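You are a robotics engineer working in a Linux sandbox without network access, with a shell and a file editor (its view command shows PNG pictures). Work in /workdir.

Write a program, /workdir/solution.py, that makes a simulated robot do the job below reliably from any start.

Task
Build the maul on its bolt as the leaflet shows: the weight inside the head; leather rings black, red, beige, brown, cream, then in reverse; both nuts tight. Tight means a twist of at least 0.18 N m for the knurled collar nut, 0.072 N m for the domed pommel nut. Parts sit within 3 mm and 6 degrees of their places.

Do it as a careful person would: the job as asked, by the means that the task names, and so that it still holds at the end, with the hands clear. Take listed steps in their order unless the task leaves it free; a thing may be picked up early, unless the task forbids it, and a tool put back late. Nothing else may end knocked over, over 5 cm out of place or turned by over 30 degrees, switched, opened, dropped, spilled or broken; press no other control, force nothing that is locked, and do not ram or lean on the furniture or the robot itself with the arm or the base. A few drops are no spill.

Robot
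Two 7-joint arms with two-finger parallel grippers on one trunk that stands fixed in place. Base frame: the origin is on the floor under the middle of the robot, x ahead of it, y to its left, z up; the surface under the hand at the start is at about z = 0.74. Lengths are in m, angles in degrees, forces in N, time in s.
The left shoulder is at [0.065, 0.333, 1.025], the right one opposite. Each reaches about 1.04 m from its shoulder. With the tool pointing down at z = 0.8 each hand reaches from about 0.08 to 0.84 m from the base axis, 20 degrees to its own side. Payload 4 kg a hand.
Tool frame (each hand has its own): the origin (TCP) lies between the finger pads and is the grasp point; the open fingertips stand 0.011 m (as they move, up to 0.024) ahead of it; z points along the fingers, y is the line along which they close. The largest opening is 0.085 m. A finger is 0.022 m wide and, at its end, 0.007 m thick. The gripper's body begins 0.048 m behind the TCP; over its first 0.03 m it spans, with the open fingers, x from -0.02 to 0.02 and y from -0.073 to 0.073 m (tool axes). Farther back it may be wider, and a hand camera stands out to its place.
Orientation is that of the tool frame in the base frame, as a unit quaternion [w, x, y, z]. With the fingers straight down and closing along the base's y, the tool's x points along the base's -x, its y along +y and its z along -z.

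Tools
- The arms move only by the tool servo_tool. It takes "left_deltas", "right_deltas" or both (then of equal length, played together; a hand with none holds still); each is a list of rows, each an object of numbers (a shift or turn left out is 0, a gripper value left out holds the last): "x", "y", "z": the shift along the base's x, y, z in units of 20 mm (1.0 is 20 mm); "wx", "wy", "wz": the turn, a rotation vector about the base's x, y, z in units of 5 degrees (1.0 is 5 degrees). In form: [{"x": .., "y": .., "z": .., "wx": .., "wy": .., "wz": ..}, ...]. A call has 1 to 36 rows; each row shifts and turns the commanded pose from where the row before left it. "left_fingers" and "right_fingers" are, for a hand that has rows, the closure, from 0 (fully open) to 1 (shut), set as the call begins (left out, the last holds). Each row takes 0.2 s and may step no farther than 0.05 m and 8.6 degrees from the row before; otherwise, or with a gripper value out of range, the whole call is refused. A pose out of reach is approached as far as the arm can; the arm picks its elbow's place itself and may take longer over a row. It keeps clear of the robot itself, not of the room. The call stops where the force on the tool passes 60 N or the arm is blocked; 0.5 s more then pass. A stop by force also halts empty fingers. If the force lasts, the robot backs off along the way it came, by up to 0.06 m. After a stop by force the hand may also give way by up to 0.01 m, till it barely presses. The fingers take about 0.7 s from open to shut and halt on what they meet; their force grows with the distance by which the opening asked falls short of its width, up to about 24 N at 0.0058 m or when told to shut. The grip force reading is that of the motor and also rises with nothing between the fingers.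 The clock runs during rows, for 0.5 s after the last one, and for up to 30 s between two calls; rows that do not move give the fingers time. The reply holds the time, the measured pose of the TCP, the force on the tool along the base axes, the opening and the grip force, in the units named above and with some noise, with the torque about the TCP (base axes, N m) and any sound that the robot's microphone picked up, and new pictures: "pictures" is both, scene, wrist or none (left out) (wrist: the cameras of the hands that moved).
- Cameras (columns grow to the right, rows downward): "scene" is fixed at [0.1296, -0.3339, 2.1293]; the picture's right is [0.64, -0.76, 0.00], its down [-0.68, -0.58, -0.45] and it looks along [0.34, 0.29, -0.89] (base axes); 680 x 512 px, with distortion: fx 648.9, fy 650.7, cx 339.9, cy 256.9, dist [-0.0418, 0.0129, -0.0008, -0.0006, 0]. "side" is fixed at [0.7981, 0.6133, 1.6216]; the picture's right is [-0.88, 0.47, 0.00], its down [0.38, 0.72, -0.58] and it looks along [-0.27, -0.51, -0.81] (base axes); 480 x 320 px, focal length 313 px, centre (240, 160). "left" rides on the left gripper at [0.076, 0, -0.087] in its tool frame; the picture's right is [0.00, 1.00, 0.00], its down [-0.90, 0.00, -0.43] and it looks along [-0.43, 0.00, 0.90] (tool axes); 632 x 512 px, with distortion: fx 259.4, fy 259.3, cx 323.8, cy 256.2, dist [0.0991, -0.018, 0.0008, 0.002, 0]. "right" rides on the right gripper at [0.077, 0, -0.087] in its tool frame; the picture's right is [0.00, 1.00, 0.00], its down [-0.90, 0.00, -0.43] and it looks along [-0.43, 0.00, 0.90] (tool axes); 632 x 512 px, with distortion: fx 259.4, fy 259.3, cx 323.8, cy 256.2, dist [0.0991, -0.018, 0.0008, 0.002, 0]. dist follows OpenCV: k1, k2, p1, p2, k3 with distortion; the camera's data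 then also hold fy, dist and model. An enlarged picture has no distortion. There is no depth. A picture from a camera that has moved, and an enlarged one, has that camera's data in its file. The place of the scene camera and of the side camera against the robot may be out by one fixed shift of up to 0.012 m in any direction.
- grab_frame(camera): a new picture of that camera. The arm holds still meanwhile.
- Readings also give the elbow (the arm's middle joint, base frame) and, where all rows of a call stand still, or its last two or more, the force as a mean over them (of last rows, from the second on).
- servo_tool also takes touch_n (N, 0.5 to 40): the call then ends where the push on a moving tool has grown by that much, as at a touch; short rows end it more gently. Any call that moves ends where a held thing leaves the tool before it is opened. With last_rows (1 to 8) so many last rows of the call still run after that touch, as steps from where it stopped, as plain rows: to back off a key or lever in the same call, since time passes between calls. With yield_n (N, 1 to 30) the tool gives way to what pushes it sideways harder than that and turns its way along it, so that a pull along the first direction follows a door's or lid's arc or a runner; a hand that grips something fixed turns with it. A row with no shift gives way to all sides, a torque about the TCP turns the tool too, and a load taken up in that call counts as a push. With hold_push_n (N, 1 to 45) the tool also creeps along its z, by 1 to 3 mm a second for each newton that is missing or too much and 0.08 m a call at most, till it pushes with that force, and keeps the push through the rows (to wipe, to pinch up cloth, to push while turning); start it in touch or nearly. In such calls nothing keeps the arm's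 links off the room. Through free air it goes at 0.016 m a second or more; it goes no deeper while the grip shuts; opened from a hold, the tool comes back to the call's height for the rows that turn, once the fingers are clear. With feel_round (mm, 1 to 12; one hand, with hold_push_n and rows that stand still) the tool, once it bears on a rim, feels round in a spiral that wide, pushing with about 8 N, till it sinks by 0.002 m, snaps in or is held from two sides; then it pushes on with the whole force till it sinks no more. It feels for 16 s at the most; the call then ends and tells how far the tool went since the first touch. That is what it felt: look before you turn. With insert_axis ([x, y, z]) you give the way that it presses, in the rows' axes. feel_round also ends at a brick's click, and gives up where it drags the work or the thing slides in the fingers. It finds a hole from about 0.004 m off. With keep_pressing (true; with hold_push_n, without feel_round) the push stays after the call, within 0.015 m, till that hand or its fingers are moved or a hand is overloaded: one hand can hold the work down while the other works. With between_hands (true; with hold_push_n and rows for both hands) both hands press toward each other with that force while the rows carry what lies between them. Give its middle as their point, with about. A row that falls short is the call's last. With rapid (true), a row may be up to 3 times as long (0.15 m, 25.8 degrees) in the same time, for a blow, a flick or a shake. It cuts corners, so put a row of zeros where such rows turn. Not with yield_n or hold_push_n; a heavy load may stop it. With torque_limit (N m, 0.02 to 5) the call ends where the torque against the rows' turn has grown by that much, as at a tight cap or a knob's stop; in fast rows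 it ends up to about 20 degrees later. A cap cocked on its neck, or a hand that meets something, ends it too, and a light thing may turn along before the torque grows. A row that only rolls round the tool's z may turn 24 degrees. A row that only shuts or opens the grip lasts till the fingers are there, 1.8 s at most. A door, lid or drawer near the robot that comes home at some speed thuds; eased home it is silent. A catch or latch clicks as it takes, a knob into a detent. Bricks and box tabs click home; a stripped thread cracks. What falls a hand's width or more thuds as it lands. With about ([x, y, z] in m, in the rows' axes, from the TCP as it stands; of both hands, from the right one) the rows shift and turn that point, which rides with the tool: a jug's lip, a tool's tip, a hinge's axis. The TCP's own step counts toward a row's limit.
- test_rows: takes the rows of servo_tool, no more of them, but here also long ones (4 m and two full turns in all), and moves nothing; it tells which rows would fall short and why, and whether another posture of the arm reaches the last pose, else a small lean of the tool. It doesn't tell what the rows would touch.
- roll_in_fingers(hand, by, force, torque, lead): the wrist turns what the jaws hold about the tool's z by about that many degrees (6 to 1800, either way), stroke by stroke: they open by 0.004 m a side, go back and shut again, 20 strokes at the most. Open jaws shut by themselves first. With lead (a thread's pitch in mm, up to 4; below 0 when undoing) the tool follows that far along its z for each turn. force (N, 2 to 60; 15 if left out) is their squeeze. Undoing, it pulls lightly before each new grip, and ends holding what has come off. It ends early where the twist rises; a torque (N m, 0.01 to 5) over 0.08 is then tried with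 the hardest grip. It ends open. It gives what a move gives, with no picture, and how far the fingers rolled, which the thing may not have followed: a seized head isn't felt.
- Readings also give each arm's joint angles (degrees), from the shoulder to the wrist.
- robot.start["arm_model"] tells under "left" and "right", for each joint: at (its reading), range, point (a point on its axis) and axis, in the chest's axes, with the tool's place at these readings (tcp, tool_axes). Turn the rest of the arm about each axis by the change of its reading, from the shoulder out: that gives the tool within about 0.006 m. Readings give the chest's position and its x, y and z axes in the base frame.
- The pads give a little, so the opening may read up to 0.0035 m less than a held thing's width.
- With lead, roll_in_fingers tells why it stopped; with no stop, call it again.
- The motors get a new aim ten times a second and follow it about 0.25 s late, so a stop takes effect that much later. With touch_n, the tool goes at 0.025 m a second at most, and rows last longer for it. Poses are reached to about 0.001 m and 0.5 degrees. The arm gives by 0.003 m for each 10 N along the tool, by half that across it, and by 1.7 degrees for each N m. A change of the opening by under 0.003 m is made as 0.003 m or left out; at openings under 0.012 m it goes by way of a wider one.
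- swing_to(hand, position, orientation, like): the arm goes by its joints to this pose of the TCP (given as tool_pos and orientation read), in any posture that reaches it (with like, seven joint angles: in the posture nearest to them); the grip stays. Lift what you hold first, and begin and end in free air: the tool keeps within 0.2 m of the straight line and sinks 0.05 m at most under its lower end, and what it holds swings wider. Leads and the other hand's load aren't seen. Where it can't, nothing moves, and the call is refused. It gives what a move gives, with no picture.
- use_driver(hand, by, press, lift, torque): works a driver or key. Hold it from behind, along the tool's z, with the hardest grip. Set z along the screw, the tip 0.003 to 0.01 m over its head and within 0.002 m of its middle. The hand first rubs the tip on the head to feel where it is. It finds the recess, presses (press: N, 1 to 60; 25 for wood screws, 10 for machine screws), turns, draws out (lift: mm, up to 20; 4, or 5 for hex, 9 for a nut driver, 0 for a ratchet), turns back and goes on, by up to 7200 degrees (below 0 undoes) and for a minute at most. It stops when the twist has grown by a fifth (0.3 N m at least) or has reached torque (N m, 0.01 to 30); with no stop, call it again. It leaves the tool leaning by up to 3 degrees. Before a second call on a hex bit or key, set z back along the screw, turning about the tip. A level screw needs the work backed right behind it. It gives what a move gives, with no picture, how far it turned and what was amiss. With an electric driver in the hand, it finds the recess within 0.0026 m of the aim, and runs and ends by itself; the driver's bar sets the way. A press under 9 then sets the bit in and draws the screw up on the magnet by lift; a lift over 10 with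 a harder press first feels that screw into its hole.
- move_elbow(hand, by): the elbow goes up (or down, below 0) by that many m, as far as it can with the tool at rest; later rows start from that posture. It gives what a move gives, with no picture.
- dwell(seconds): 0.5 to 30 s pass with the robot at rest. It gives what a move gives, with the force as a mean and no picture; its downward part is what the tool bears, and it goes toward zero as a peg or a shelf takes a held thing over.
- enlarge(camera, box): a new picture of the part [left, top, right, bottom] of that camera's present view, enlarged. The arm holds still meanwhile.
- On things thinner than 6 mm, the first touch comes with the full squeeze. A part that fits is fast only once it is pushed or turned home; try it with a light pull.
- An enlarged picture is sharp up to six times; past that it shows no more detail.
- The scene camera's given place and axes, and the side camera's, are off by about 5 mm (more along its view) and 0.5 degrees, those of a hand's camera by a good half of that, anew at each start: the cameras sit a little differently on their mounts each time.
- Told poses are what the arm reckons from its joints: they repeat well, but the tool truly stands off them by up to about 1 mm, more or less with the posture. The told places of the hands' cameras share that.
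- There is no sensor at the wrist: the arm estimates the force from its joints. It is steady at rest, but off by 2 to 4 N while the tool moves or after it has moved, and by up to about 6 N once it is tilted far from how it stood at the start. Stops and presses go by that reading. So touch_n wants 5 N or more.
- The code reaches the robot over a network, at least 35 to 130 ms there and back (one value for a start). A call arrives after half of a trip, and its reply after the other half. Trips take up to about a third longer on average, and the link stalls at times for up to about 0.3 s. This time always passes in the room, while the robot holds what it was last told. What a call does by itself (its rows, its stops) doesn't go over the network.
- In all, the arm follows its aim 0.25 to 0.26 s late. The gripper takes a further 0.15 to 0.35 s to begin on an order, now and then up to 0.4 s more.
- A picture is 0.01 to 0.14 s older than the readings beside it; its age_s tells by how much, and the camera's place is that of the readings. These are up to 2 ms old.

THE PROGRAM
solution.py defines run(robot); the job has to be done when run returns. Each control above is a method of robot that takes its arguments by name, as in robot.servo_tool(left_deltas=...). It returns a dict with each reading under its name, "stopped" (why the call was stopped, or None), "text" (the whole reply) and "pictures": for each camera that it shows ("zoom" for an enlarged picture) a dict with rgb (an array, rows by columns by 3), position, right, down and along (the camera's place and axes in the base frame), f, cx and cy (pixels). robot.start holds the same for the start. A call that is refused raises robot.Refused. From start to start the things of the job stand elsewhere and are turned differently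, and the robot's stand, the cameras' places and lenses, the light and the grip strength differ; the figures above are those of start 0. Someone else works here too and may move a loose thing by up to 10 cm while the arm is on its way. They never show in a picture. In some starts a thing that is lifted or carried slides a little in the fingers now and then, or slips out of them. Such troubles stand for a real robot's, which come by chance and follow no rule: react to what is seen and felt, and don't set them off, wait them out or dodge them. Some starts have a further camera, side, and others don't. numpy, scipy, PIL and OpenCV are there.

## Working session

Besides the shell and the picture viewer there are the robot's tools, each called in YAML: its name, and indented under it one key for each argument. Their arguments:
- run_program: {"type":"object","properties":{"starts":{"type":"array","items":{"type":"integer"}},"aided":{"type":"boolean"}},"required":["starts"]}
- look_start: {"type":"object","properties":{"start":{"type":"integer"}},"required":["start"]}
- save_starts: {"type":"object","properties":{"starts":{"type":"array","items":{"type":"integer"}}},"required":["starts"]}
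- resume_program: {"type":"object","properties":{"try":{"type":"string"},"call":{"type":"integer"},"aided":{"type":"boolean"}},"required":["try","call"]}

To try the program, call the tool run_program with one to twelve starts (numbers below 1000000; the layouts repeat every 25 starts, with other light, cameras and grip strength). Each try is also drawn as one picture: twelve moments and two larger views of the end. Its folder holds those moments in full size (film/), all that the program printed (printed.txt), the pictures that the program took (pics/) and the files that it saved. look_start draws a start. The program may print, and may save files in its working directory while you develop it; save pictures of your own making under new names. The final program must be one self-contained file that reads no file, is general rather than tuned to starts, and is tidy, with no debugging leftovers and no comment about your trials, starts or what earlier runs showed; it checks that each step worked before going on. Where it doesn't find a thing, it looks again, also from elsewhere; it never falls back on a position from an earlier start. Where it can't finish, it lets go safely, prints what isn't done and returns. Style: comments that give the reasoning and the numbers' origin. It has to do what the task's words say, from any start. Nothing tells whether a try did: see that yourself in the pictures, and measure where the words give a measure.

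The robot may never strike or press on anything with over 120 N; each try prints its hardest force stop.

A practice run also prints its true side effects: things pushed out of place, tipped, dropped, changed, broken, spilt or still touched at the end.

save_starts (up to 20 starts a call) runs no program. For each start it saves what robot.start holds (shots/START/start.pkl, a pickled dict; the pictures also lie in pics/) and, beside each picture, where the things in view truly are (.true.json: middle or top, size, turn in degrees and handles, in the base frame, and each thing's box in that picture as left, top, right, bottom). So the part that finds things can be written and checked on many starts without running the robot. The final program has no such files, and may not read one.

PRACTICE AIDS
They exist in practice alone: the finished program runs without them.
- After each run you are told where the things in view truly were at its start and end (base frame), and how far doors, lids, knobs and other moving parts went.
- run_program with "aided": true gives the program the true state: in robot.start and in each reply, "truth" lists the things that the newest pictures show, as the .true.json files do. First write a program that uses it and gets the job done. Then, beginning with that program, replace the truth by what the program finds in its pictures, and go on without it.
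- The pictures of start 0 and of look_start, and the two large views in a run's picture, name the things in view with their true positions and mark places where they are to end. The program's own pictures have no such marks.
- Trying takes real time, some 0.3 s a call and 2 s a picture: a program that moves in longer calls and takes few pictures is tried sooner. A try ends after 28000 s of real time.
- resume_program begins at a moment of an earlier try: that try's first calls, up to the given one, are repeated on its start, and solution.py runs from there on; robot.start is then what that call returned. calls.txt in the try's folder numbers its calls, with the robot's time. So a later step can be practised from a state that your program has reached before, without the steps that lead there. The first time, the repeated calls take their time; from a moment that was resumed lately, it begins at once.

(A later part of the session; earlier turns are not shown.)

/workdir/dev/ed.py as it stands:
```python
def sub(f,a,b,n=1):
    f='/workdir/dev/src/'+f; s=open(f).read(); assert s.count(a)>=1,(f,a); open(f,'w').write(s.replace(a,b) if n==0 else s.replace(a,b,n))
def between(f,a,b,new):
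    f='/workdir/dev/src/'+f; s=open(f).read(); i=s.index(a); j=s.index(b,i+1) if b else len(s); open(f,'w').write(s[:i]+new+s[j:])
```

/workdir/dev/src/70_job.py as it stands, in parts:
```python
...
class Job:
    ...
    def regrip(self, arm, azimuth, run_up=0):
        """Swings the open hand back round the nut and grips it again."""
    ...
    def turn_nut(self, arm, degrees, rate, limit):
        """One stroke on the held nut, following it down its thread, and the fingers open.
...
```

```bash
cd /workdir/dev; grep -h TEXT ../runs/04[789]_start89/log.txt | sort | uniq -c; python3 - <<'E'
from ed import *
between("70_job.py", "            # Its 0.18 N m is too near", "        self.tight = True", '''            # Its 0.18 N m is too near the reading's error to trust the stops alone, so a last stroke goes
            # on with the pads slipping. They drag at 0.2 N m, and at twice that as they ride over a ridge
            # of the knurl; the stroke is long enough for the bolt's 6 degrees of play and for a ridge.
            azimuth = min(high, low + 45)
            self.regrip(arm, azimuth)
            self.turn_nut(arm, azimuth - low, 20, 0.8)
''')
E
cp -r src src_049; ./build.sh final; awk 'length>120 {print NR": "length}' ../solution.py; grep -n -iE "\b(start [0-9]|trial|tried|earlier run|run [0-9]|debug|todo|truth|open\()" ../solution.py | cut -c1-150; sed -n '/def sight_tip/,/def find_bolt_again/p;/    def screw/,/self.tight = True/p' ../solution.py
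```

```text
1708 ../solution.py
38:    """A try did not work; the part is sought afresh and the step is tried again."""
466:    earlier picture, only that tilt and none at all are tried.
    def sight_tip(self, arm, azimuth):
        """Measures the held part and the bolt's tip in one picture, so that the errors of camera
        and arm cancel. Returns the tip's place, or None if it doesn't show where it was.

        For that picture the part is held beside the tip, on the side away from the camera.
        """
        hold, kind, tip = arm.load, arm.load.kind, self.tips[arm]
        away = np.sign((hold.middle - arm.mount.position) @ hold.frame[:, 0]) * heading(azimuth)
        over = tip + (kind.height / 2 + 12 * MM) * UP
        poses = [hold.pose(over + (kind.radius + gap) * away, azimuth) for gap in (9 * MM, 18 * MM)]
        if self.threading:
            self.withdraw(arm)
        else:
            arm.travel(poses[0])
        for pose in poses:
            arm.go(pose, speed=0.06)
            self.hint = at_height(tip, MAT)
            view = arm.zoom(np.vstack([arm.pose.to_base(kind.body(hold.middle, hold.frame[:, 2])), tip]), 0.012)
            seen, score = measure_hold(view, arm.pose, hold, 3)
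            end = refit_bolt_tip(view, tip)
            if end.score < 0.45:
                end = refit_bolt_tip(view, fit_bolt_tip(view, tip, 0.012).centre)
            if score < 0.25 or not seen.clears_bolt(self.seat):
                raise Setback(f"the {kind.name} has shifted in the fingers")
            arm.load = seen
            if end.score >= 0.45:
                return end.centre
        return None

    def line_up(self, arm, azimuth):
        """Brings the held part's hole over the bolt's tip, 3 mm above it."""
        if (tip := self.sight_tip(arm, azimuth)) is not None:
            self.tips[arm] = tip
        elif not self.bolt_checked:
            self.set_down(arm)
            self.find_bolt_again(arm)
            raise Setback("the bolt's tip did not show where it had been")
        # A bolt that has just been found with the hand empty is known well enough for the hole's chamfer.
        self.threading, self.bolt_checked = arm, False
        hold, over = arm.load, self.tips[arm] + arm.load.kind.height / 2 * UP
        arm.go(*(hold.pose(over + gap * UP, azimuth) for gap in (12 * MM, 3 * MM)), speed=0.05)

    def find_bolt_again(self, arm):
    def screw(self, arm, azimuth):
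        """Screws the held nut down until it is tight.

        The bolt stands too far out of the collar for the wrist's roll, and an upright hand
        doesn't reach the top of a far bolt. So the whole hand swings round it, stroke by stroke.
        """
        kind, pitch = self.kind, THREADS[self.kind][0]
        low, high = self.azimuths_at_bolt(arm, hold_on_bolt(kind, self.seat))[[0, -1]]
        # A quick stroke has only a guard against jamming: the joints' friction reads as up to 0.5 N m.
        while self.thread_left > MM and self.turn_nut(arm, azimuth - low, 42, 0.8)[0] > 8:
            azimuth = high
            self.regrip(arm, azimuth)
        # That friction can also stop a slow stroke on a loose nut, though seldom at once; and on a
        # tight nut a stroke may run on, with the pads slipping. So no single stop is trusted. They are
        # tallied, and the further the count of turns is past the seat, the fewer of them it takes.
        felt, places = 0, itertools.cycle((17, 34, 51))
        while felt < np.interp(self.thread_left / pitch, (-2, -1 / 6, 0), (0, 6, 18)):
            if arm.load is None:
                # The twist reads true only once the joints move the stroke's way: hence a run-up.
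                azimuth = max(high - next(places), low + 11)
                self.regrip(arm, azimuth, run_up=6)
            turned, stopped = self.turn_nut(arm, min(azimuth - low, 30), 10, TWIST)
            felt = felt + (2 if turned < 8 else 1) if stopped else max(felt - 1, 0)
        if kind is COLLAR:
            # Its 0.18 N m is too near the reading's error to trust the stops alone, so a last stroke goes
            # on with the pads slipping. They drag at 0.2 N m, and at twice that as they ride over a ridge
            # of the knurl; the stroke is long enough for the bolt's 6 degrees of play and for a ridge.
            azimuth = min(high, low + 45)
            self.regrip(arm, azimuth)
            self.turn_nut(arm, azimuth - low, 20, 0.8)
        self.tight = True
```

run_program:
  starts: [1300,2477,3708,4511,5813,6215,7021,8322,9114,10503,11019,12349]

```text
start 1300: the program ran to its end; ended at 1585 s after 944 calls; force stops 0; side effects: none; picture: runs/050_start1300/film.png
truly, at the start (base frame, m): brass head plate middle [0.622, 0.389, 0.759], turned -91.0 degrees; nylon head middle [0.561, 0.3, 0.774], turned -129.0 degrees; brass head plate middle [0.71, 0.307, 0.759], turned -91.0 degrees; steel weight middle [0.756, 0.413, 0.774], turned -73.0 degrees; black leather ring middle [0.379, -0.178, 0.745], turned 146.0 degrees; red leather ring middle [0.433, 0.331, 0.745], turned 95.0 degrees; beige leather ring middle [0.625, -0.189, 0.753], turned 53.0 degrees; brown leather ring middle [0.632, 0.24, 0.753], turned -168.0 degrees; cream leather ring middle [0.615, -0.121, 0.753], turned 8.0 degrees; cream leather ring middle [0.484, 0.201, 0.753], turned 90.0 degrees; brown leather ring middle [0.443, -0.243, 0.745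], turned -13.0 degrees; beige leather ring middle [0.71, -0.363, 0.752], turned -112.0 degrees; red leather ring middle [0.559, -0.227, 0.753], turned 168.0 degrees; black leather ring middle [0.543, 0.396, 0.753], turned 60.0 degrees; butt washer middle [0.625, -0.315, 0.758], turned -90.0 degrees; knurled collar nut middle [0.731, 0.174, 0.752], turned -154.0 degrees
truly, at the end (base frame, m): brass head plate middle [0.625, 0.03, 0.825], turned -129.0 degrees; nylon head middle [0.625, 0.03, 0.796], turned -112.0 degrees; brass head plate middle [0.625, 0.03, 0.767], turned -107.0 degrees; steel weight middle [0.625, 0.03, 0.796], turned -111.0 degrees; black leather ring middle [0.625, 0.03, 0.845], turned 76.0 degrees; red leather ring middle [0.625, 0.03, 0.855], turned 5.0 degrees; beige leather ring middle [0.625, 0.03, 0.865], turned 70.0 degrees; brown leather ring middle [0.625, 0.03, 0.875], turned -177.0 degrees; cream leather ring middle [0.625, 0.03, 0.885], turned 14.0 degrees; cream leather ring middle [0.625, 0.03, 0.895], turned 117.0 degrees; brown leather ring middle [0.625, 0.03, 0.905], turned 60.0 degrees; beige leather ring middle [0.625, 0.03, 0.915], turned 1.0 degrees; red leather ring middle [0.625, 0.03, 0.924], turned 174.0 degrees; black leather ring middle [0.625, 0.03, 0.934], turned 10.0 degrees; butt washer middle [0.625, 0.03, 0.942], turned -66.0 degrees; knurled collar nut middle [0.625, 0.03, 0.834], turned -132.0 degrees
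The maul is built and both nuts are tight.

start 2477: the program ran to its end; ended at 1437 s after 917 calls; force stops 0; side effects: none; picture: runs/050_start2477/film.png
truly, at the start (base frame, m): brass head plate middle [0.625, 0.258, 0.759], turned -87.0 degrees; nylon head middle [0.735, 0.265, 0.774], turned -121.0 degrees; brass head plate middle [0.718, 0.182, 0.759], turned -87.0 degrees; steel weight middle [0.568, 0.162, 0.774], turned 112.0 degrees; black leather ring middle [0.506, -0.466, 0.753], turned -18.0 degrees; red leather ring middle [0.495, 0.254, 0.753], turned 148.0 degrees; beige leather ring middle [0.663, -0.279, 0.753], turned -57.0 degrees; brown leather ring middle [0.604, 0.104, 0.753], turned 152.0 degrees; cream leather ring middle [0.599, -0.351, 0.753], turned -101.0 degrees; cream leather ring middle [0.488, 0.114, 0.75], turned -88.0 degrees; brown leather ring middle [0.37, -0.248, 0.745], turned -128.0 degrees; beige leather ring middle [0.73, -0.33, 0.753], turned 64.0 degrees; red leather ring middle [0.505, -0.236, 0.753], turned -143.0 degrees; black leather ring middle [0.444, 0.172, 0.745], turned 166.0 degrees; butt washer middle [0.62, -0.427, 0.758], turned -84.0 degrees; knurled collar nut middle [0.737, 0.067, 0.754], turned -4.0 degrees
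truly, at the end (base frame, m): brass head plate middle [0.625, -0.071, 0.825], turned -116.0 degrees; nylon head middle [0.625, -0.071, 0.796], turned -153.0 degrees; brass head plate middle [0.624, -0.07, 0.767], turned -125.0 degrees; steel weight middle [0.625, -0.071, 0.796], turned 93.0 degrees; black leather ring middle [0.506, -0.466, 0.753], turned -18.0 degrees; red leather ring middle [0.625, -0.07, 0.855], turned 171.0 degrees; beige leather ring middle [0.625, -0.07, 0.865], turned 6.0 degrees; brown leather ring middle [0.625, -0.07, 0.905], turned 141.0 degrees; cream leather ring middle [0.625, -0.07, 0.885], turned -74.0 degrees; cream leather ring middle [0.625, -0.07, 0.895], turned 9.0 degrees; brown leather ring middle [0.625, -0.07, 0.875], turned -44.0 degrees; beige leather ring middle [0.625, -0.07, 0.915], turned 84.0 degrees; red leather ring middle [0.625, -0.07, 0.925], turned -74.0 degrees; black leather ring middle [0.625, -0.07, 0.845], turned 94.0 degrees; butt washer middle [0.62, -0.427, 0.758], turned -84.0 degrees; knurled collar nut middle [0.625, -0.07, 0.834], turned -22.0 degrees
Trying again: there is no room round the black ring.
Trying again: there is no room round the black ring.
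Trying again: there is no room round the black ring.
Trying again: there is no room round the black ring.
Trying again: there is no room round the black ring.
Trying again: there is no room round the black ring.
Trying again: there is no room round the black ring.
Trying again: there is no room round the black ring.
Trying again: there is no room round the black ring.
Trying again: there is no room round the black ring.
Trying again: there is no room round the black ring.
Trying again: there is no room round the black ring.
Trying again: there is no room round the black ring.
Trying again: there is no room round the black ring.
Trying again: there is no room round the black ring.
Trying again: there is no room round the black ring.
Trying again: there is no room round the black ring.
Trying again: there is no room round the black ring.
Trying again: there is no room round the black ring.
Trying again: there is no room round the black ring.
Stopped: the black ring would not go on. Not done: black ring, butt washer, pommel nut.

start 3708: the program ran to its end; ended at 1848 s after 1061 calls; force stops 0; side effects: none; picture: runs/050_start3708/film.png
truly, at the start (base frame, m): brass head plate middle [0.628, 0.326, 0.759], turned -90.0 degrees; nylon head middle [0.698, 0.311, 0.774], turned 90.0 degrees; brass head plate middle [0.718, 0.247, 0.759], turned -90.0 degrees; steel weight middle [0.729, 0.138, 0.774], turned 13.0 degrees; black leather ring middle [0.484, -0.308, 0.75], turned -27.0 degrees; red leather ring middle [0.49, 0.129, 0.752], turned 151.0 degrees; beige leather ring middle [0.717, -0.283, 0.753], turned 19.0 degrees; brown leather ring middle [0.608, 0.134, 0.753], turned 92.0 degrees; cream leather ring middle [0.617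, -0.175, 0.753], turned -78.0 degrees; cream leather ring middle [0.449, 0.333, 0.745], turned 56.0 degrees; brown leather ring middle [0.553, -0.405, 0.753], turned -57.0 degrees; beige leather ring middle [0.637, -0.311, 0.753], turned 45.0 degrees; red leather ring middle [0.393, -0.368, 0.745], turned -39.0 degrees; black leather ring middle [0.417, 0.169, 0.745], turned -163.0 degrees; butt washer middle [0.626, -0.375, 0.758], turned -90.0 degrees; knurled collar nut middle [0.644, 0.224, 0.754], turned -126.0 degrees
truly, at the end (base frame, m): brass head plate middle [0.624, -0.022, 0.825], turned -128.0 degrees; nylon head middle [0.624, -0.022, 0.796], turned 54.0 degrees; brass head plate middle [0.624, -0.021, 0.767], turned -16.0 degrees; steel weight middle [0.624, -0.022, 0.796], turned -8.0 degrees; black leather ring middle [0.625, -0.021, 0.934], turned -10.0 degrees; red leather ring middle [0.625, -0.021, 0.924], turned -105.0 degrees; beige leather ring middle [0.624, -0.021, 0.865], turned 40.0 degrees; brown leather ring middle [0.625, -0.021, 0.905], turned 65.0 degrees; cream leather ring middle [0.625, -0.021, 0.885], turned -56.0 degrees; cream leather ring middle [0.625, -0.021, 0.895], turned 74.0 degrees; brown leather ring middle [0.625, -0.021, 0.875], turned -17.0 degrees; beige leather ring middle [0.625, -0.021, 0.914], turned 63.0 degrees; red leather ring middle [0.625, -0.021, 0.855], turned -76.0 degrees; black leather ring middle [0.625, -0.022, 0.845], turned -104.0 degrees; butt washer middle [0.625, -0.021, 0.942], turned -66.0 degrees; knurled collar nut middle [0.624, -0.021, 0.834], turned -178.0 degrees
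Trying again: the brass plate slipped out of the fingers.
Trying again: the black ring slipped out of the fingers.
Trying again: the black ring slipped out of the fingers.
The maul is built and both nuts are tight.

start 4511: the program ran to its end; ended at 1626 s after 955 calls; force stops 0; side effects: none; picture: runs/050_start4511/film.png
truly, at the start (base frame, m): brass head plate middle [0.627, 0.235, 0.759], turned -90.0 degrees; nylon head middle [0.77, 0.268, 0.771], turned 60.0 degrees; brass head plate middle [0.717, 0.154, 0.759], turned -90.0 degrees; steel weight middle [0.663, 0.033, 0.774], turned 132.0 degrees; black leather ring middle [0.481, -0.26, 0.745], turned 173.0 degrees; red leather ring middle [0.487, 0.225, 0.751], turned -110.0 degrees; beige leather ring middle [0.66, -0.473, 0.753], turned -21.0 degrees; brown leather ring middle [0.606, 0.071, 0.753], turned 83.0 degrees; cream leather ring middle [0.671, -0.4, 0.753], turned -45.0 degrees; cream leather ring middle [0.522, 0.025, 0.751], turned 137.0 degrees; brown leather ring middle [0.519, -0.461, 0.753], turned 118.0 degrees; beige leather ring middle [0.725, -0.457, 0.752], turned -156.0 degrees; red leather ring middle [0.502, -0.399, 0.753], turned -124.0 degrees; black leather ring middle [0.387, 0.064, 0.745], turned 12.0 degrees; butt washer middle [0.586, -0.488, 0.758], turned -90.0 degrees; knurled collar nut middle [0.686, 0.265, 0.754], turned 75.0 degrees
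truly, at the end (base frame, m): brass head plate middle [0.625, -0.12, 0.825], turned -121.0 degrees; nylon head middle [0.626, -0.12, 0.796], turned 0.0 degrees; brass head plate middle [0.626, -0.12, 0.767], turned -116.0 degrees; steel weight middle [0.626, -0.12, 0.796], turned 116.0 degrees; black leather ring middle [0.625, -0.12, 0.934], turned 103.0 degrees; red leather ring middle [0.626, -0.12, 0.855], turned 146.0 degrees; beige leather ring middle [0.626, -0.12, 0.865], turned 17.0 degrees; brown leather ring middle [0.625, -0.12, 0.905], turned 34.0 degrees; cream leather ring middle [0.626, -0.12, 0.885], turned -28.0 degrees; cream leather ring middle [0.626, -0.12, 0.895], turned 179.0 degrees; brown leather ring middle [0.626, -0.12, 0.875], turned -157.0 degrees; beige leather ring middle [0.625, -0.12, 0.914], turned -152.0 degrees; red leather ring middle [0.625, -0.12, 0.924], turned -52.0 degrees; black leather ring middle [0.626, -0.12, 0.845], turned 81.0 degrees; butt washer middle [0.626, -0.12, 0.942], turned -83.0 degrees; knurled collar nut middle [0.625, -0.12, 0.834], turned 18.0 degrees
The maul is built and both nuts are tight.

start 5813: the program ran to its end; ended at 1667 s after 1011 calls; force stops 0; side effects: none; picture: runs/050_start5813/film.png
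truly, at the start (base frame, m): brass head plate middle [0.626, 0.288, 0.759], turned -88.0 degrees; nylon head middle [0.702, 0.281, 0.774], turned 166.0 degrees; brass head plate middle [0.719, 0.212, 0.759], turned -88.0 degrees; steel weight middle [0.604, 0.224, 0.774], turned -64.0 degrees; black leather ring middle [0.322, -0.369, 0.745], turned 7.0 degrees; red leather ring middle [0.349, 0.096, 0.745], turned -174.0 degrees; beige leather ring middle [0.668, -0.222, 0.751], turned 20.0 degrees; brown leather ring middle [0.603, 0.133, 0.753], turned 167.0 degrees; cream leather ring middle [0.582, -0.269, 0.753], turned -92.0 degrees; cream leather ring middle [0.488, 0.305, 0.752], turned 104.0 degrees; brown leather ring middle [0.546, -0.463, 0.753], turned 30.0 degrees; beige leather ring middle [0.721, -0.223, 0.751], turned -21.0 degrees; red leather ring middle [0.537, -0.353, 0.753], turned 94.0 degrees; black leather ring middle [0.53, 0.093, 0.753], turned 130.0 degrees; butt washer middle [0.621, -0.434, 0.758], turned -90.0 degrees; knurled collar nut middle [0.699, 0.077, 0.751], turned 139.0 degrees
truly, at the end (base frame, m): brass head plate middle [0.625, -0.071, 0.825], turned -119.0 degrees; nylon head middle [0.625, -0.071, 0.796], turned 133.0 degrees; brass head plate middle [0.625, -0.071, 0.767], turned -67.0 degrees; steel weight middle [0.625, -0.071, 0.796], turned -91.0 degrees; black leather ring middle [0.625, -0.07, 0.845], turned -51.0 degrees; red leather ring middle [0.625, -0.07, 0.855], turned -118.0 degrees; beige leather ring middle [0.625, -0.07, 0.865], turned 13.0 degrees; brown leather ring middle [0.625, -0.07, 0.905], turned 141.0 degrees; cream leather ring middle [0.625, -0.07, 0.895], turned -119.0 degrees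; cream leather ring middle [0.625, -0.07, 0.885], turned 50.0 degrees; brown leather ring middle [0.625, -0.07, 0.875], turned 123.0 degrees; beige leather ring middle [0.625, -0.07, 0.915], turned -48.0 degrees; red leather ring middle [0.625, -0.07, 0.925], turned 114.0 degrees; black leather ring middle [0.625, -0.07, 0.934], turned 109.0 degrees; butt washer middle [0.625, -0.07, 0.942], turned -59.0 degrees; knurled collar nut middle [0.625, -0.07, 0.834], turned 145.0 degrees
The maul is built and both nuts are tight.

start 6215: the program ran to its end; ended at 1579 s after 952 calls; force stops 0; side effects: none; picture: runs/050_start6215/film.png
truly, at the start (base frame, m): brass head plate middle [0.675, 0.225, 0.759], turned -90.0 degrees; nylon head middle [0.824, 0.269, 0.771], turned 159.0 degrees; brass head plate middle [0.765, 0.145, 0.759], turned -90.0 degrees; steel weight middle [0.722, -0.015, 0.755], turned -176.0 degrees; black leather ring middle [0.416, -0.304, 0.745], turned -130.0 degrees; red leather ring middle [0.598, 0.032, 0.753], turned -101.0 degrees; beige leather ring middle [0.788, -0.296, 0.753], turned 89.0 degrees; brown leather ring middle [0.787, 0.054, 0.753], turned -91.0 degrees; cream leather ring middle [0.678, -0.427, 0.753], turned 144.0 degrees; cream leather ring middle [0.46, 0.085, 0.745], turned -175.0 degrees; brown leather ring middle [0.48, -0.258, 0.745], turned -31.0 degrees; beige leather ring middle [0.623, -0.279, 0.753], turned -30.0 degrees; red leather ring middle [0.408, -0.396, 0.745], turned 165.0 degrees; black leather ring middle [0.579, 0.139, 0.753], turned -118.0 degrees; butt washer middle [0.682, -0.484, 0.758], turned -90.0 degrees; knurled collar nut middle [0.646, 0.152,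 0.754], turned -86.0 degrees
truly, at the end (base frame, m): brass head plate middle [0.676, -0.121, 0.767], turned -117.0 degrees; nylon head middle [0.824, 0.269, 0.771], turned 159.0 degrees; brass head plate middle [0.765, 0.145, 0.759], turned -90.0 degrees; steel weight middle [0.772, -0.035, 0.755], turned -57.0 degrees; black leather ring middle [0.416, -0.304, 0.745], turned -130.0 degrees; red leather ring middle [0.598, 0.032, 0.753], turned -101.0 degrees; beige leather ring middle [0.788, -0.296, 0.753], turned 89.0 degrees; brown leather ring middle [0.787, 0.054, 0.753], turned -91.0 degrees; cream leather ring middle [0.678, -0.427, 0.753], turned 144.0 degrees; cream leather ring middle [0.46, 0.085, 0.745], turned -175.0 degrees; brown leather ring middle [0.48, -0.258, 0.745], turned -31.0 degrees; beige leather ring middle [0.623, -0.279, 0.753], turned -30.0 degrees; red leather ring middle [0.408, -0.396, 0.745], turned 165.0 degrees; black leather ring middle [0.579, 0.139, 0.753], turned -118.0 degrees; butt washer middle [0.682, -0.484, 0.758], turned -90.0 degrees; knurled collar nut middle [0.646, 0.152, 0.754], turned -86.0 degrees
Trying again: the fingers shut to 0.0 mm on the steel weight.
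Stopped: the steel weight lies where no hand gets at it. Not done: steel weight, nylon head, brass plate, collar nut, black ring, red ring, beige ring, brown ring, cream ring, cream ring, brown ring, beige ring, red ring, black ring, butt washer, pommel nut.

start 7021: the program ran to its end; ended at 1713 s after 987 calls; force stops 0; side effects: none; picture: runs/050_start7021/film.png
truly, at the start (base frame, m): brass head plate middle [0.625, 0.225, 0.759], turned -90.0 degrees; nylon head middle [0.745, 0.286, 0.771], turned -175.0 degrees; brass head plate middle [0.715, 0.145, 0.759], turned -90.0 degrees; steel weight middle [0.701, 0.083, 0.774], turned -59.0 degrees; black leather ring middle [0.498, -0.375, 0.753], turned 163.0 degrees; red leather ring middle [0.518, 0.171, 0.753], turned -96.0 degrees; beige leather ring middle [0.747, -0.277, 0.753], turned 5.0 degrees; brown leather ring middle [0.631, 0.125, 0.753], turned 91.0 degrees; cream leather ring middle [0.747, -0.376, 0.753], turned 99.0 degrees; cream leather ring middle [0.321, 0.158, 0.745], turned 111.0 degrees; brown leather ring middle [0.416, -0.482, 0.745], turned 8.0 degrees; beige leather ring middle [0.671, -0.363, 0.753], turned -26.0 degrees; red leather ring middle [0.484, -0.305, 0.751], turned -65.0 degrees; black leather ring middle [0.421, 0.017, 0.745], turned 102.0 degrees; butt washer middle [0.625, -0.465, 0.758], turned -90.0 degrees; knurled collar nut middle [0.574, 0.014, 0.752], turned -156.0 degrees
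truly, at the end (base frame, m): brass head plate middle [0.625, -0.12, 0.825], turned -120.0 degrees; nylon head middle [0.626, -0.119, 0.796], turned 158.0 degrees; brass head plate middle [0.625, -0.119, 0.767], turned -102.0 degrees; steel weight middle [0.626, -0.119, 0.796], turned -80.0 degrees; black leather ring middle [0.625, -0.12, 0.934], turned 143.0 degrees; red leather ring middle [0.625, -0.12, 0.855], turned -109.0 degrees; beige leather ring middle [0.625, -0.12, 0.865], turned 28.0 degrees; brown leather ring middle [0.625, -0.119, 0.875], turned 77.0 degrees; cream leather ring middle [0.625, -0.119, 0.895], turned 143.0 degrees; cream leather ring middle [0.625, -0.119, 0.885], turned -175.0 degrees; brown leather ring middle [0.625, -0.12, 0.905], turned -16.0 degrees; beige leather ring middle [0.625, -0.12, 0.914], turned -3.0 degrees; red leather ring middle [0.625, -0.12, 0.924], turned 0.0 degrees; black leather ring middle [0.625, -0.119, 0.845], turned 162.0 degrees; butt washer middle [0.625, -0.12, 0.942], turned -55.0 degrees; knurled collar nut middle [0.625, -0.119, 0.834], turned -152.0 degrees
Trying again: the fingers shut to 0.0 mm on the brown ring.
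The maul is built and both nuts are tight.

start 8322: the program ran to its end; ended at 1785 s after 1024 calls; force stops 0; side effects: none; picture: runs/050_start8322/film.png
truly, at the start (base frame, m): brass head plate middle [0.625, 0.325, 0.759], turned -90.0 degrees; nylon head middle [0.698, 0.386, 0.771], turned 175.0 degrees; brass head plate middle [0.715, 0.245, 0.759], turned -90.0 degrees; steel weight middle [0.685, 0.184, 0.774], turned 59.0 degrees; black leather ring middle [0.439, -0.245, 0.745], turned 58.0 degrees; red leather ring middle [0.377, 0.131, 0.745], turned -28.0 degrees; beige leather ring middle [0.591, -0.312, 0.753], turned 145.0 degrees; brown leather ring middle [0.623, 0.238, 0.753], turned -120.0 degrees; cream leather ring middle [0.691, -0.376, 0.753], turned -31.0 degrees; cream leather ring middle [0.333, 0.195, 0.745], turned 76.0 degrees; brown leather ring middle [0.38, -0.258, 0.745], turned -87.0 degrees; beige leather ring middle [0.612, -0.189, 0.753], turned 44.0 degrees; red leather ring middle [0.486, -0.186, 0.751], turned -156.0 degrees; black leather ring middle [0.396, 0.348, 0.745], turned -28.0 degrees; butt washer middle [0.625, -0.365, 0.758], turned -90.0 degrees; knurled collar nut middle [0.621, 0.111, 0.751], turned 109.0 degrees
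truly, at the end (base frame, m): brass head plate middle [0.625, -0.02, 0.767], turned -124.0 degrees; nylon head middle [0.626, -0.02, 0.796], turned 122.0 degrees; brass head plate middle [0.625, -0.02, 0.825], turned -118.0 degrees; steel weight middle [0.626, -0.02, 0.796], turned 36.0 degrees; black leather ring middle [0.625, -0.02, 0.845], turned -57.0 degrees; red leather ring middle [0.625, -0.02, 0.925], turned -111.0 degrees; beige leather ring middle [0.626, -0.02, 0.865], turned 157.0 degrees; brown leather ring middle [0.626, -0.02, 0.875], turned -139.0 degrees; cream leather ring middle [0.625, -0.02, 0.885], turned -15.0 degrees; cream leather ring middle [0.625, -0.02, 0.895], turned 135.0 degrees; brown leather ring middle [0.625, -0.021, 0.905], turned -167.0 degrees; beige leather ring middle [0.625, -0.02, 0.915], turned 30.0 degrees; red leather ring middle [0.626, -0.02, 0.855], turned -167.0 degrees; black leather ring middle [0.626, -0.02, 0.934], turned -159.0 degrees; butt washer middle [0.626, -0.02, 0.942], turned -102.0 degrees; knurled collar nut middle [0.625, -0.02, 0.834], turned 135.0 degrees
Trying again: the beige ring slipped out of the fingers.
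Trying again: the pommel nut slipped out of the fingers.
The maul is built and both nuts are tight.

start 9114: the program ran to its end; ended at 1646 s after 971 calls; force stops 0; side effects: none; picture: runs/050_start9114/film.png
truly, at the start (base frame, m): brass head plate middle [0.675, 0.175, 0.759], turned -90.0 degrees; nylon head middle [0.765, 0.175, 0.774], turned -90.0 degrees; brass head plate middle [0.765, 0.095, 0.759], turned -90.0 degrees; steel weight middle [0.792, -0.018, 0.774], turned 92.0 degrees; black leather ring middle [0.424, -0.49, 0.745], turned 160.0 degrees; red leather ring middle [0.445, -0.012, 0.745], turned -141.0 degrees; beige leather ring middle [0.744, -0.443, 0.753], turned 165.0 degrees; brown leather ring middle [0.636, 0.003, 0.753], turned -15.0 degrees; cream leather ring middle [0.705, -0.311, 0.753], turned -143.0 degrees; cream leather ring middle [0.56, -0.014, 0.753], turned -143.0 degrees; brown leather ring middle [0.486, -0.316, 0.745], turned -82.0 degrees; beige leather ring middle [0.668, -0.379, 0.753], turned -89.0 degrees; red leather ring middle [0.566, -0.437, 0.753], turned 3.0 degrees; black leather ring middle [0.508, 0.071, 0.745], turned 52.0 degrees; butt washer middle [0.675, -0.515, 0.758], turned -90.0 degrees; knurled collar nut middle [0.706, 0.007, 0.754], turned -31.0 degrees
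truly, at the end (base frame, m): brass head plate middle [0.675, -0.17, 0.767], turned -119.0 degrees; nylon head middle [0.675, -0.17, 0.796], turned -120.0 degrees; brass head plate middle [0.675, -0.169, 0.825], turned -113.0 degrees; steel weight middle [0.675, -0.169, 0.796], turned 77.0 degrees; black leather ring middle [0.675, -0.17, 0.934], turned -121.0 degrees; red leather ring middle [0.675, -0.17, 0.855], turned -140.0 degrees; beige leather ring middle [0.675, -0.17, 0.865], turned -178.0 degrees; brown leather ring middle [0.675, -0.17, 0.905], turned -51.0 degrees; cream leather ring middle [0.675, -0.17, 0.885], turned -135.0 degrees; cream leather ring middle [0.675, -0.17, 0.895], turned -153.0 degrees; brown leather ring middle [0.675, -0.17, 0.875], turned -138.0 degrees; beige leather ring middle [0.675, -0.17, 0.914], turned -83.0 degrees; red leather ring middle [0.675, -0.17, 0.924], turned -45.0 degrees; black leather ring middle [0.675, -0.17, 0.845], turned 43.0 degrees; butt washer middle [0.675, -0.17, 0.942], turned -81.0 degrees; knurled collar nut middle [0.675, -0.17, 0.834], turned -65.0 degrees
Trying again: the black ring is no longer where it was.
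The maul is built and both nuts are tight.

start 10503: the program ran to its end; ended at 1689 s after 984 calls; force stops 0; side effects: none; picture: runs/050_start10503/film.png
truly, at the start (base frame, m): brass head plate middle [0.627, 0.222, 0.759], turned -89.0 degrees; nylon head middle [0.741, 0.243, 0.774], turned -122.0 degrees; brass head plate middle [0.718, 0.144, 0.759], turned -89.0 degrees; steel weight middle [0.634, -0.03, 0.755], turned -178.0 degrees; black leather ring middle [0.419, -0.351, 0.745], turned 161.0 degrees; red leather ring middle [0.449, 0.141, 0.745], turned 63.0 degrees; beige leather ring middle [0.707, -0.368, 0.753], turned -10.0 degrees; brown leather ring middle [0.571, 0.084, 0.753], turned -2.0 degrees; cream leather ring middle [0.616, -0.377, 0.753], turned -144.0 degrees; cream leather ring middle [0.527, 0.206, 0.753], turned 27.0 degrees; brown leather ring middle [0.56, -0.499, 0.753], turned 140.0 degrees; beige leather ring middle [0.586, -0.291, 0.753], turned -55.0 degrees; red leather ring middle [0.494, -0.513, 0.751], turned -86.0 degrees; black leather ring middle [0.426, 0.027, 0.745], turned 129.0 degrees; butt washer middle [0.625, -0.465, 0.758], turned -90.0 degrees; knurled collar nut middle [0.615, 0.158, 0.754], turned 90.0 degrees
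truly, at the end (base frame, m): brass head plate middle [0.625, -0.121, 0.825], turned -103.0 degrees; nylon head middle [0.624, -0.121, 0.796], turned -159.0 degrees; brass head plate middle [0.625, -0.12, 0.767], turned -118.0 degrees; steel weight middle [0.624, -0.121, 0.796], turned 84.0 degrees; black leather ring middle [0.625, -0.12, 0.934], turned 89.0 degrees; red leather ring middle [0.625, -0.12, 0.855], turned 115.0 degrees; beige leather ring middle [0.625, -0.12, 0.915], turned -4.0 degrees; brown leather ring middle [0.625, -0.12, 0.875], turned -22.0 degrees; cream leather ring middle [0.625, -0.12, 0.895], turned -132.0 degrees; cream leather ring middle [0.625, -0.12, 0.885], turned -5.0 degrees; brown leather ring middle [0.625, -0.12, 0.905], turned 164.0 degrees; beige leather ring middle [0.625, -0.12, 0.865], turned -49.0 degrees; red leather ring middle [0.625, -0.12, 0.925], turned 15.0 degrees; black leather ring middle [0.625, -0.121, 0.845], turned 133.0 degrees; butt washer middle [0.625, -0.12, 0.942], turned -82.0 degrees; knurled collar nut middle [0.625, -0.12, 0.834], turned 66.0 degrees
Trying again: the fingers shut to 0.0 mm on the red ring.
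The maul is built and both nuts are tight.

start 11019: the program ran to its end; ended at 1645 s after 957 calls; force stops 0; side effects: none; picture: runs/050_start11019/film.png
truly, at the start (base frame, m): brass head plate middle [0.635, 0.274, 0.759], turned -90.0 degrees; nylon head middle [0.775, 0.306, 0.772], turned 4.0 degrees; brass head plate middle [0.725, 0.194, 0.759], turned -90.0 degrees; steel weight middle [0.588, 0.12, 0.774], turned 110.0 degrees; black leather ring middle [0.501, -0.466, 0.751], turned 136.0 degrees; red leather ring middle [0.404, 0.246, 0.745], turned -76.0 degrees; beige leather ring middle [0.727, -0.212, 0.753], turned 53.0 degrees; brown leather ring middle [0.651, 0.098, 0.753], turned -68.0 degrees; cream leather ring middle [0.654, -0.307, 0.753], turned 52.0 degrees; cream leather ring middle [0.5, 0.322, 0.751], turned -125.0 degrees; brown leather ring middle [0.39, -0.24, 0.745], turned 164.0 degrees; beige leather ring middle [0.767, -0.456, 0.75], turned -80.0 degrees; red leather ring middle [0.491, -0.259, 0.753], turned 170.0 degrees; black leather ring middle [0.522, 0.25, 0.753], turned 96.0 degrees; butt washer middle [0.625, -0.415, 0.758], turned -90.0 degrees; knurled collar nut middle [0.636, 0.178, 0.754], turned 31.0 degrees
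truly, at the end (base frame, m): brass head plate middle [0.625, -0.069, 0.825], turned -124.0 degrees; nylon head middle [0.625, -0.069, 0.796], turned -51.0 degrees; brass head plate middle [0.625, -0.07, 0.767], turned -118.0 degrees; steel weight middle [0.625, -0.069, 0.796], turned 95.0 degrees; black leather ring middle [0.625, -0.07, 0.934], turned -155.0 degrees; red leather ring middle [0.625, -0.069, 0.855], turned -33.0 degrees; beige leather ring middle [0.625, -0.069, 0.865], turned 57.0 degrees; brown leather ring middle [0.625, -0.07, 0.875], turned -94.0 degrees; cream leather ring middle [0.625, -0.069, 0.895], turned 57.0 degrees; cream leather ring middle [0.625, -0.069, 0.885], turned 104.0 degrees; brown leather ring middle [0.625, -0.069, 0.905], turned -130.0 degrees; beige leather ring middle [0.625, -0.069, 0.915], turned -95.0 degrees; red leather ring middle [0.625, -0.069, 0.924], turned 83.0 degrees; black leather ring middle [0.625, -0.069, 0.845], turned 53.0 degrees; butt washer middle [0.625, -0.07, 0.942], turned -85.0 degrees; knurled collar nut middle [0.625, -0.07, 0.834], turned -5.0 degrees
The maul is built and both nuts are tight.

start 12349: the program ran to its end; ended at 1674 s after 1025 calls; force stops 0; side effects: none; picture: runs/050_start12349/film.png
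truly, at the start (base frame, m): brass head plate middle [0.625, 0.225, 0.759], turned -90.0 degrees; nylon head middle [0.771, 0.221, 0.772], turned 133.0 degrees; brass head plate middle [0.715, 0.145, 0.759], turned -90.0 degrees; steel weight middle [0.739, 0.058, 0.774], turned 122.0 degrees; black leather ring middle [0.55, -0.502, 0.753], turned 118.0 degrees; red leather ring middle [0.319, 0.215, 0.745], turned -4.0 degrees; beige leather ring middle [0.769, -0.437, 0.75], turned -51.0 degrees; brown leather ring middle [0.664, 0.027, 0.753], turned -34.0 degrees; cream leather ring middle [0.658, -0.31, 0.753], turned -53.0 degrees; cream leather ring middle [0.393, 0.04, 0.745], turned 136.0 degrees; brown leather ring middle [0.418, -0.33, 0.745], turned 56.0 degrees; beige leather ring middle [0.604, -0.393, 0.753], turned -92.0 degrees; red leather ring middle [0.364, -0.42, 0.745], turned -35.0 degrees; black leather ring middle [0.546, 0.24, 0.753], turned 101.0 degrees; butt washer middle [0.625, -0.465, 0.758], turned -90.0 degrees; knurled collar nut middle [0.631, 0.117, 0.754], turned 173.0 degrees
truly, at the end (base frame, m): brass head plate middle [0.625, -0.12, 0.767], turned -124.0 degrees; nylon head middle [0.625, -0.12, 0.796], turned 88.0 degrees; brass head plate middle [0.625, -0.12, 0.825], turned -125.0 degrees; steel weight middle [0.625, -0.12, 0.796], turned 98.0 degrees; black leather ring middle [0.625, -0.12, 0.845], turned 19.0 degrees; red leather ring middle [0.625, -0.119, 0.924], turned -120.0 degrees; beige leather ring middle [0.625, -0.119, 0.914], turned -40.0 degrees; brown leather ring middle [0.625, -0.119, 0.875], turned -36.0 degrees; cream leather ring middle [0.625, -0.119, 0.885], turned -41.0 degrees; cream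 leather ring middle [0.625, -0.119, 0.895], turned -167.0 degrees; brown leather ring middle [0.625, -0.119, 0.905], turned 142.0 degrees; beige leather ring middle [0.625, -0.119, 0.865], turned -69.0 degrees; red leather ring middle [0.625, -0.119, 0.855], turned 74.0 degrees; black leather ring middle [0.625, -0.119, 0.934], turned 119.0 degrees; butt washer middle [0.625, -0.119, 0.942], turned -58.0 degrees; knurled collar nut middle [0.625, -0.119, 0.834], turned 122.0 degrees
Trying again: the steel weight slipped out of the fingers.
Trying again: the black ring slipped out of the fingers.
Trying again: the black ring slipped out of the fingers.
Trying again: the butt washer slipped out of the fingers.
Trying again: the butt washer slipped out of the fingers.
The maul is built and both nuts are tight.
```

```bash
cd /workdir; ls; ls dev dev/src; wc -l dev/src/*; ls -d */ | head -100
```

```text
__pycache__
dev
pics
runs
shots
solution.py
start0
view
dev:
build.sh
ck.py
common.py
data.py
e1.py
e2.py
e3.py
e4.py
ed.py
jig.py
lib.py
lib0.py
log.txt
mont.py
p.sh
res.sh
src
src_033
src_043
src_044
src_049
sum.sh
t1.py
t10.py
t11.py
t12.py
t13.py
t14.py
t15.py
t16.py
t17.py
t18.py
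t19.py
t2.py
t3.py
t4.py
t5.py
t6.py
t7.py
t8.py
t9.py
x1.py
x2.py
x3.py
x4.py
x5.py
x6.py
x7.py
x8.py
x9.py

dev/src:
00_head.py
10_geometry.py
20_parts.py
30_vision.py
35_partfit.py
40_bench.py
50_arm.py
60_grasp.py
70_job.py
90_debug.py
   17 dev/src/00_head.py
  124 dev/src/10_geometry.py
   80 dev/src/20_parts.py
  174 dev/src/30_vision.py
  147 dev/src/35_partfit.py
  145 dev/src/40_bench.py
  223 dev/src/50_arm.py
  170 dev/src/60_grasp.py
  657 dev/src/70_job.py
   49 dev/src/90_debug.py
 1786 total
__pycache__/
dev/
pics/
runs/
shots/
start0/
view/
```

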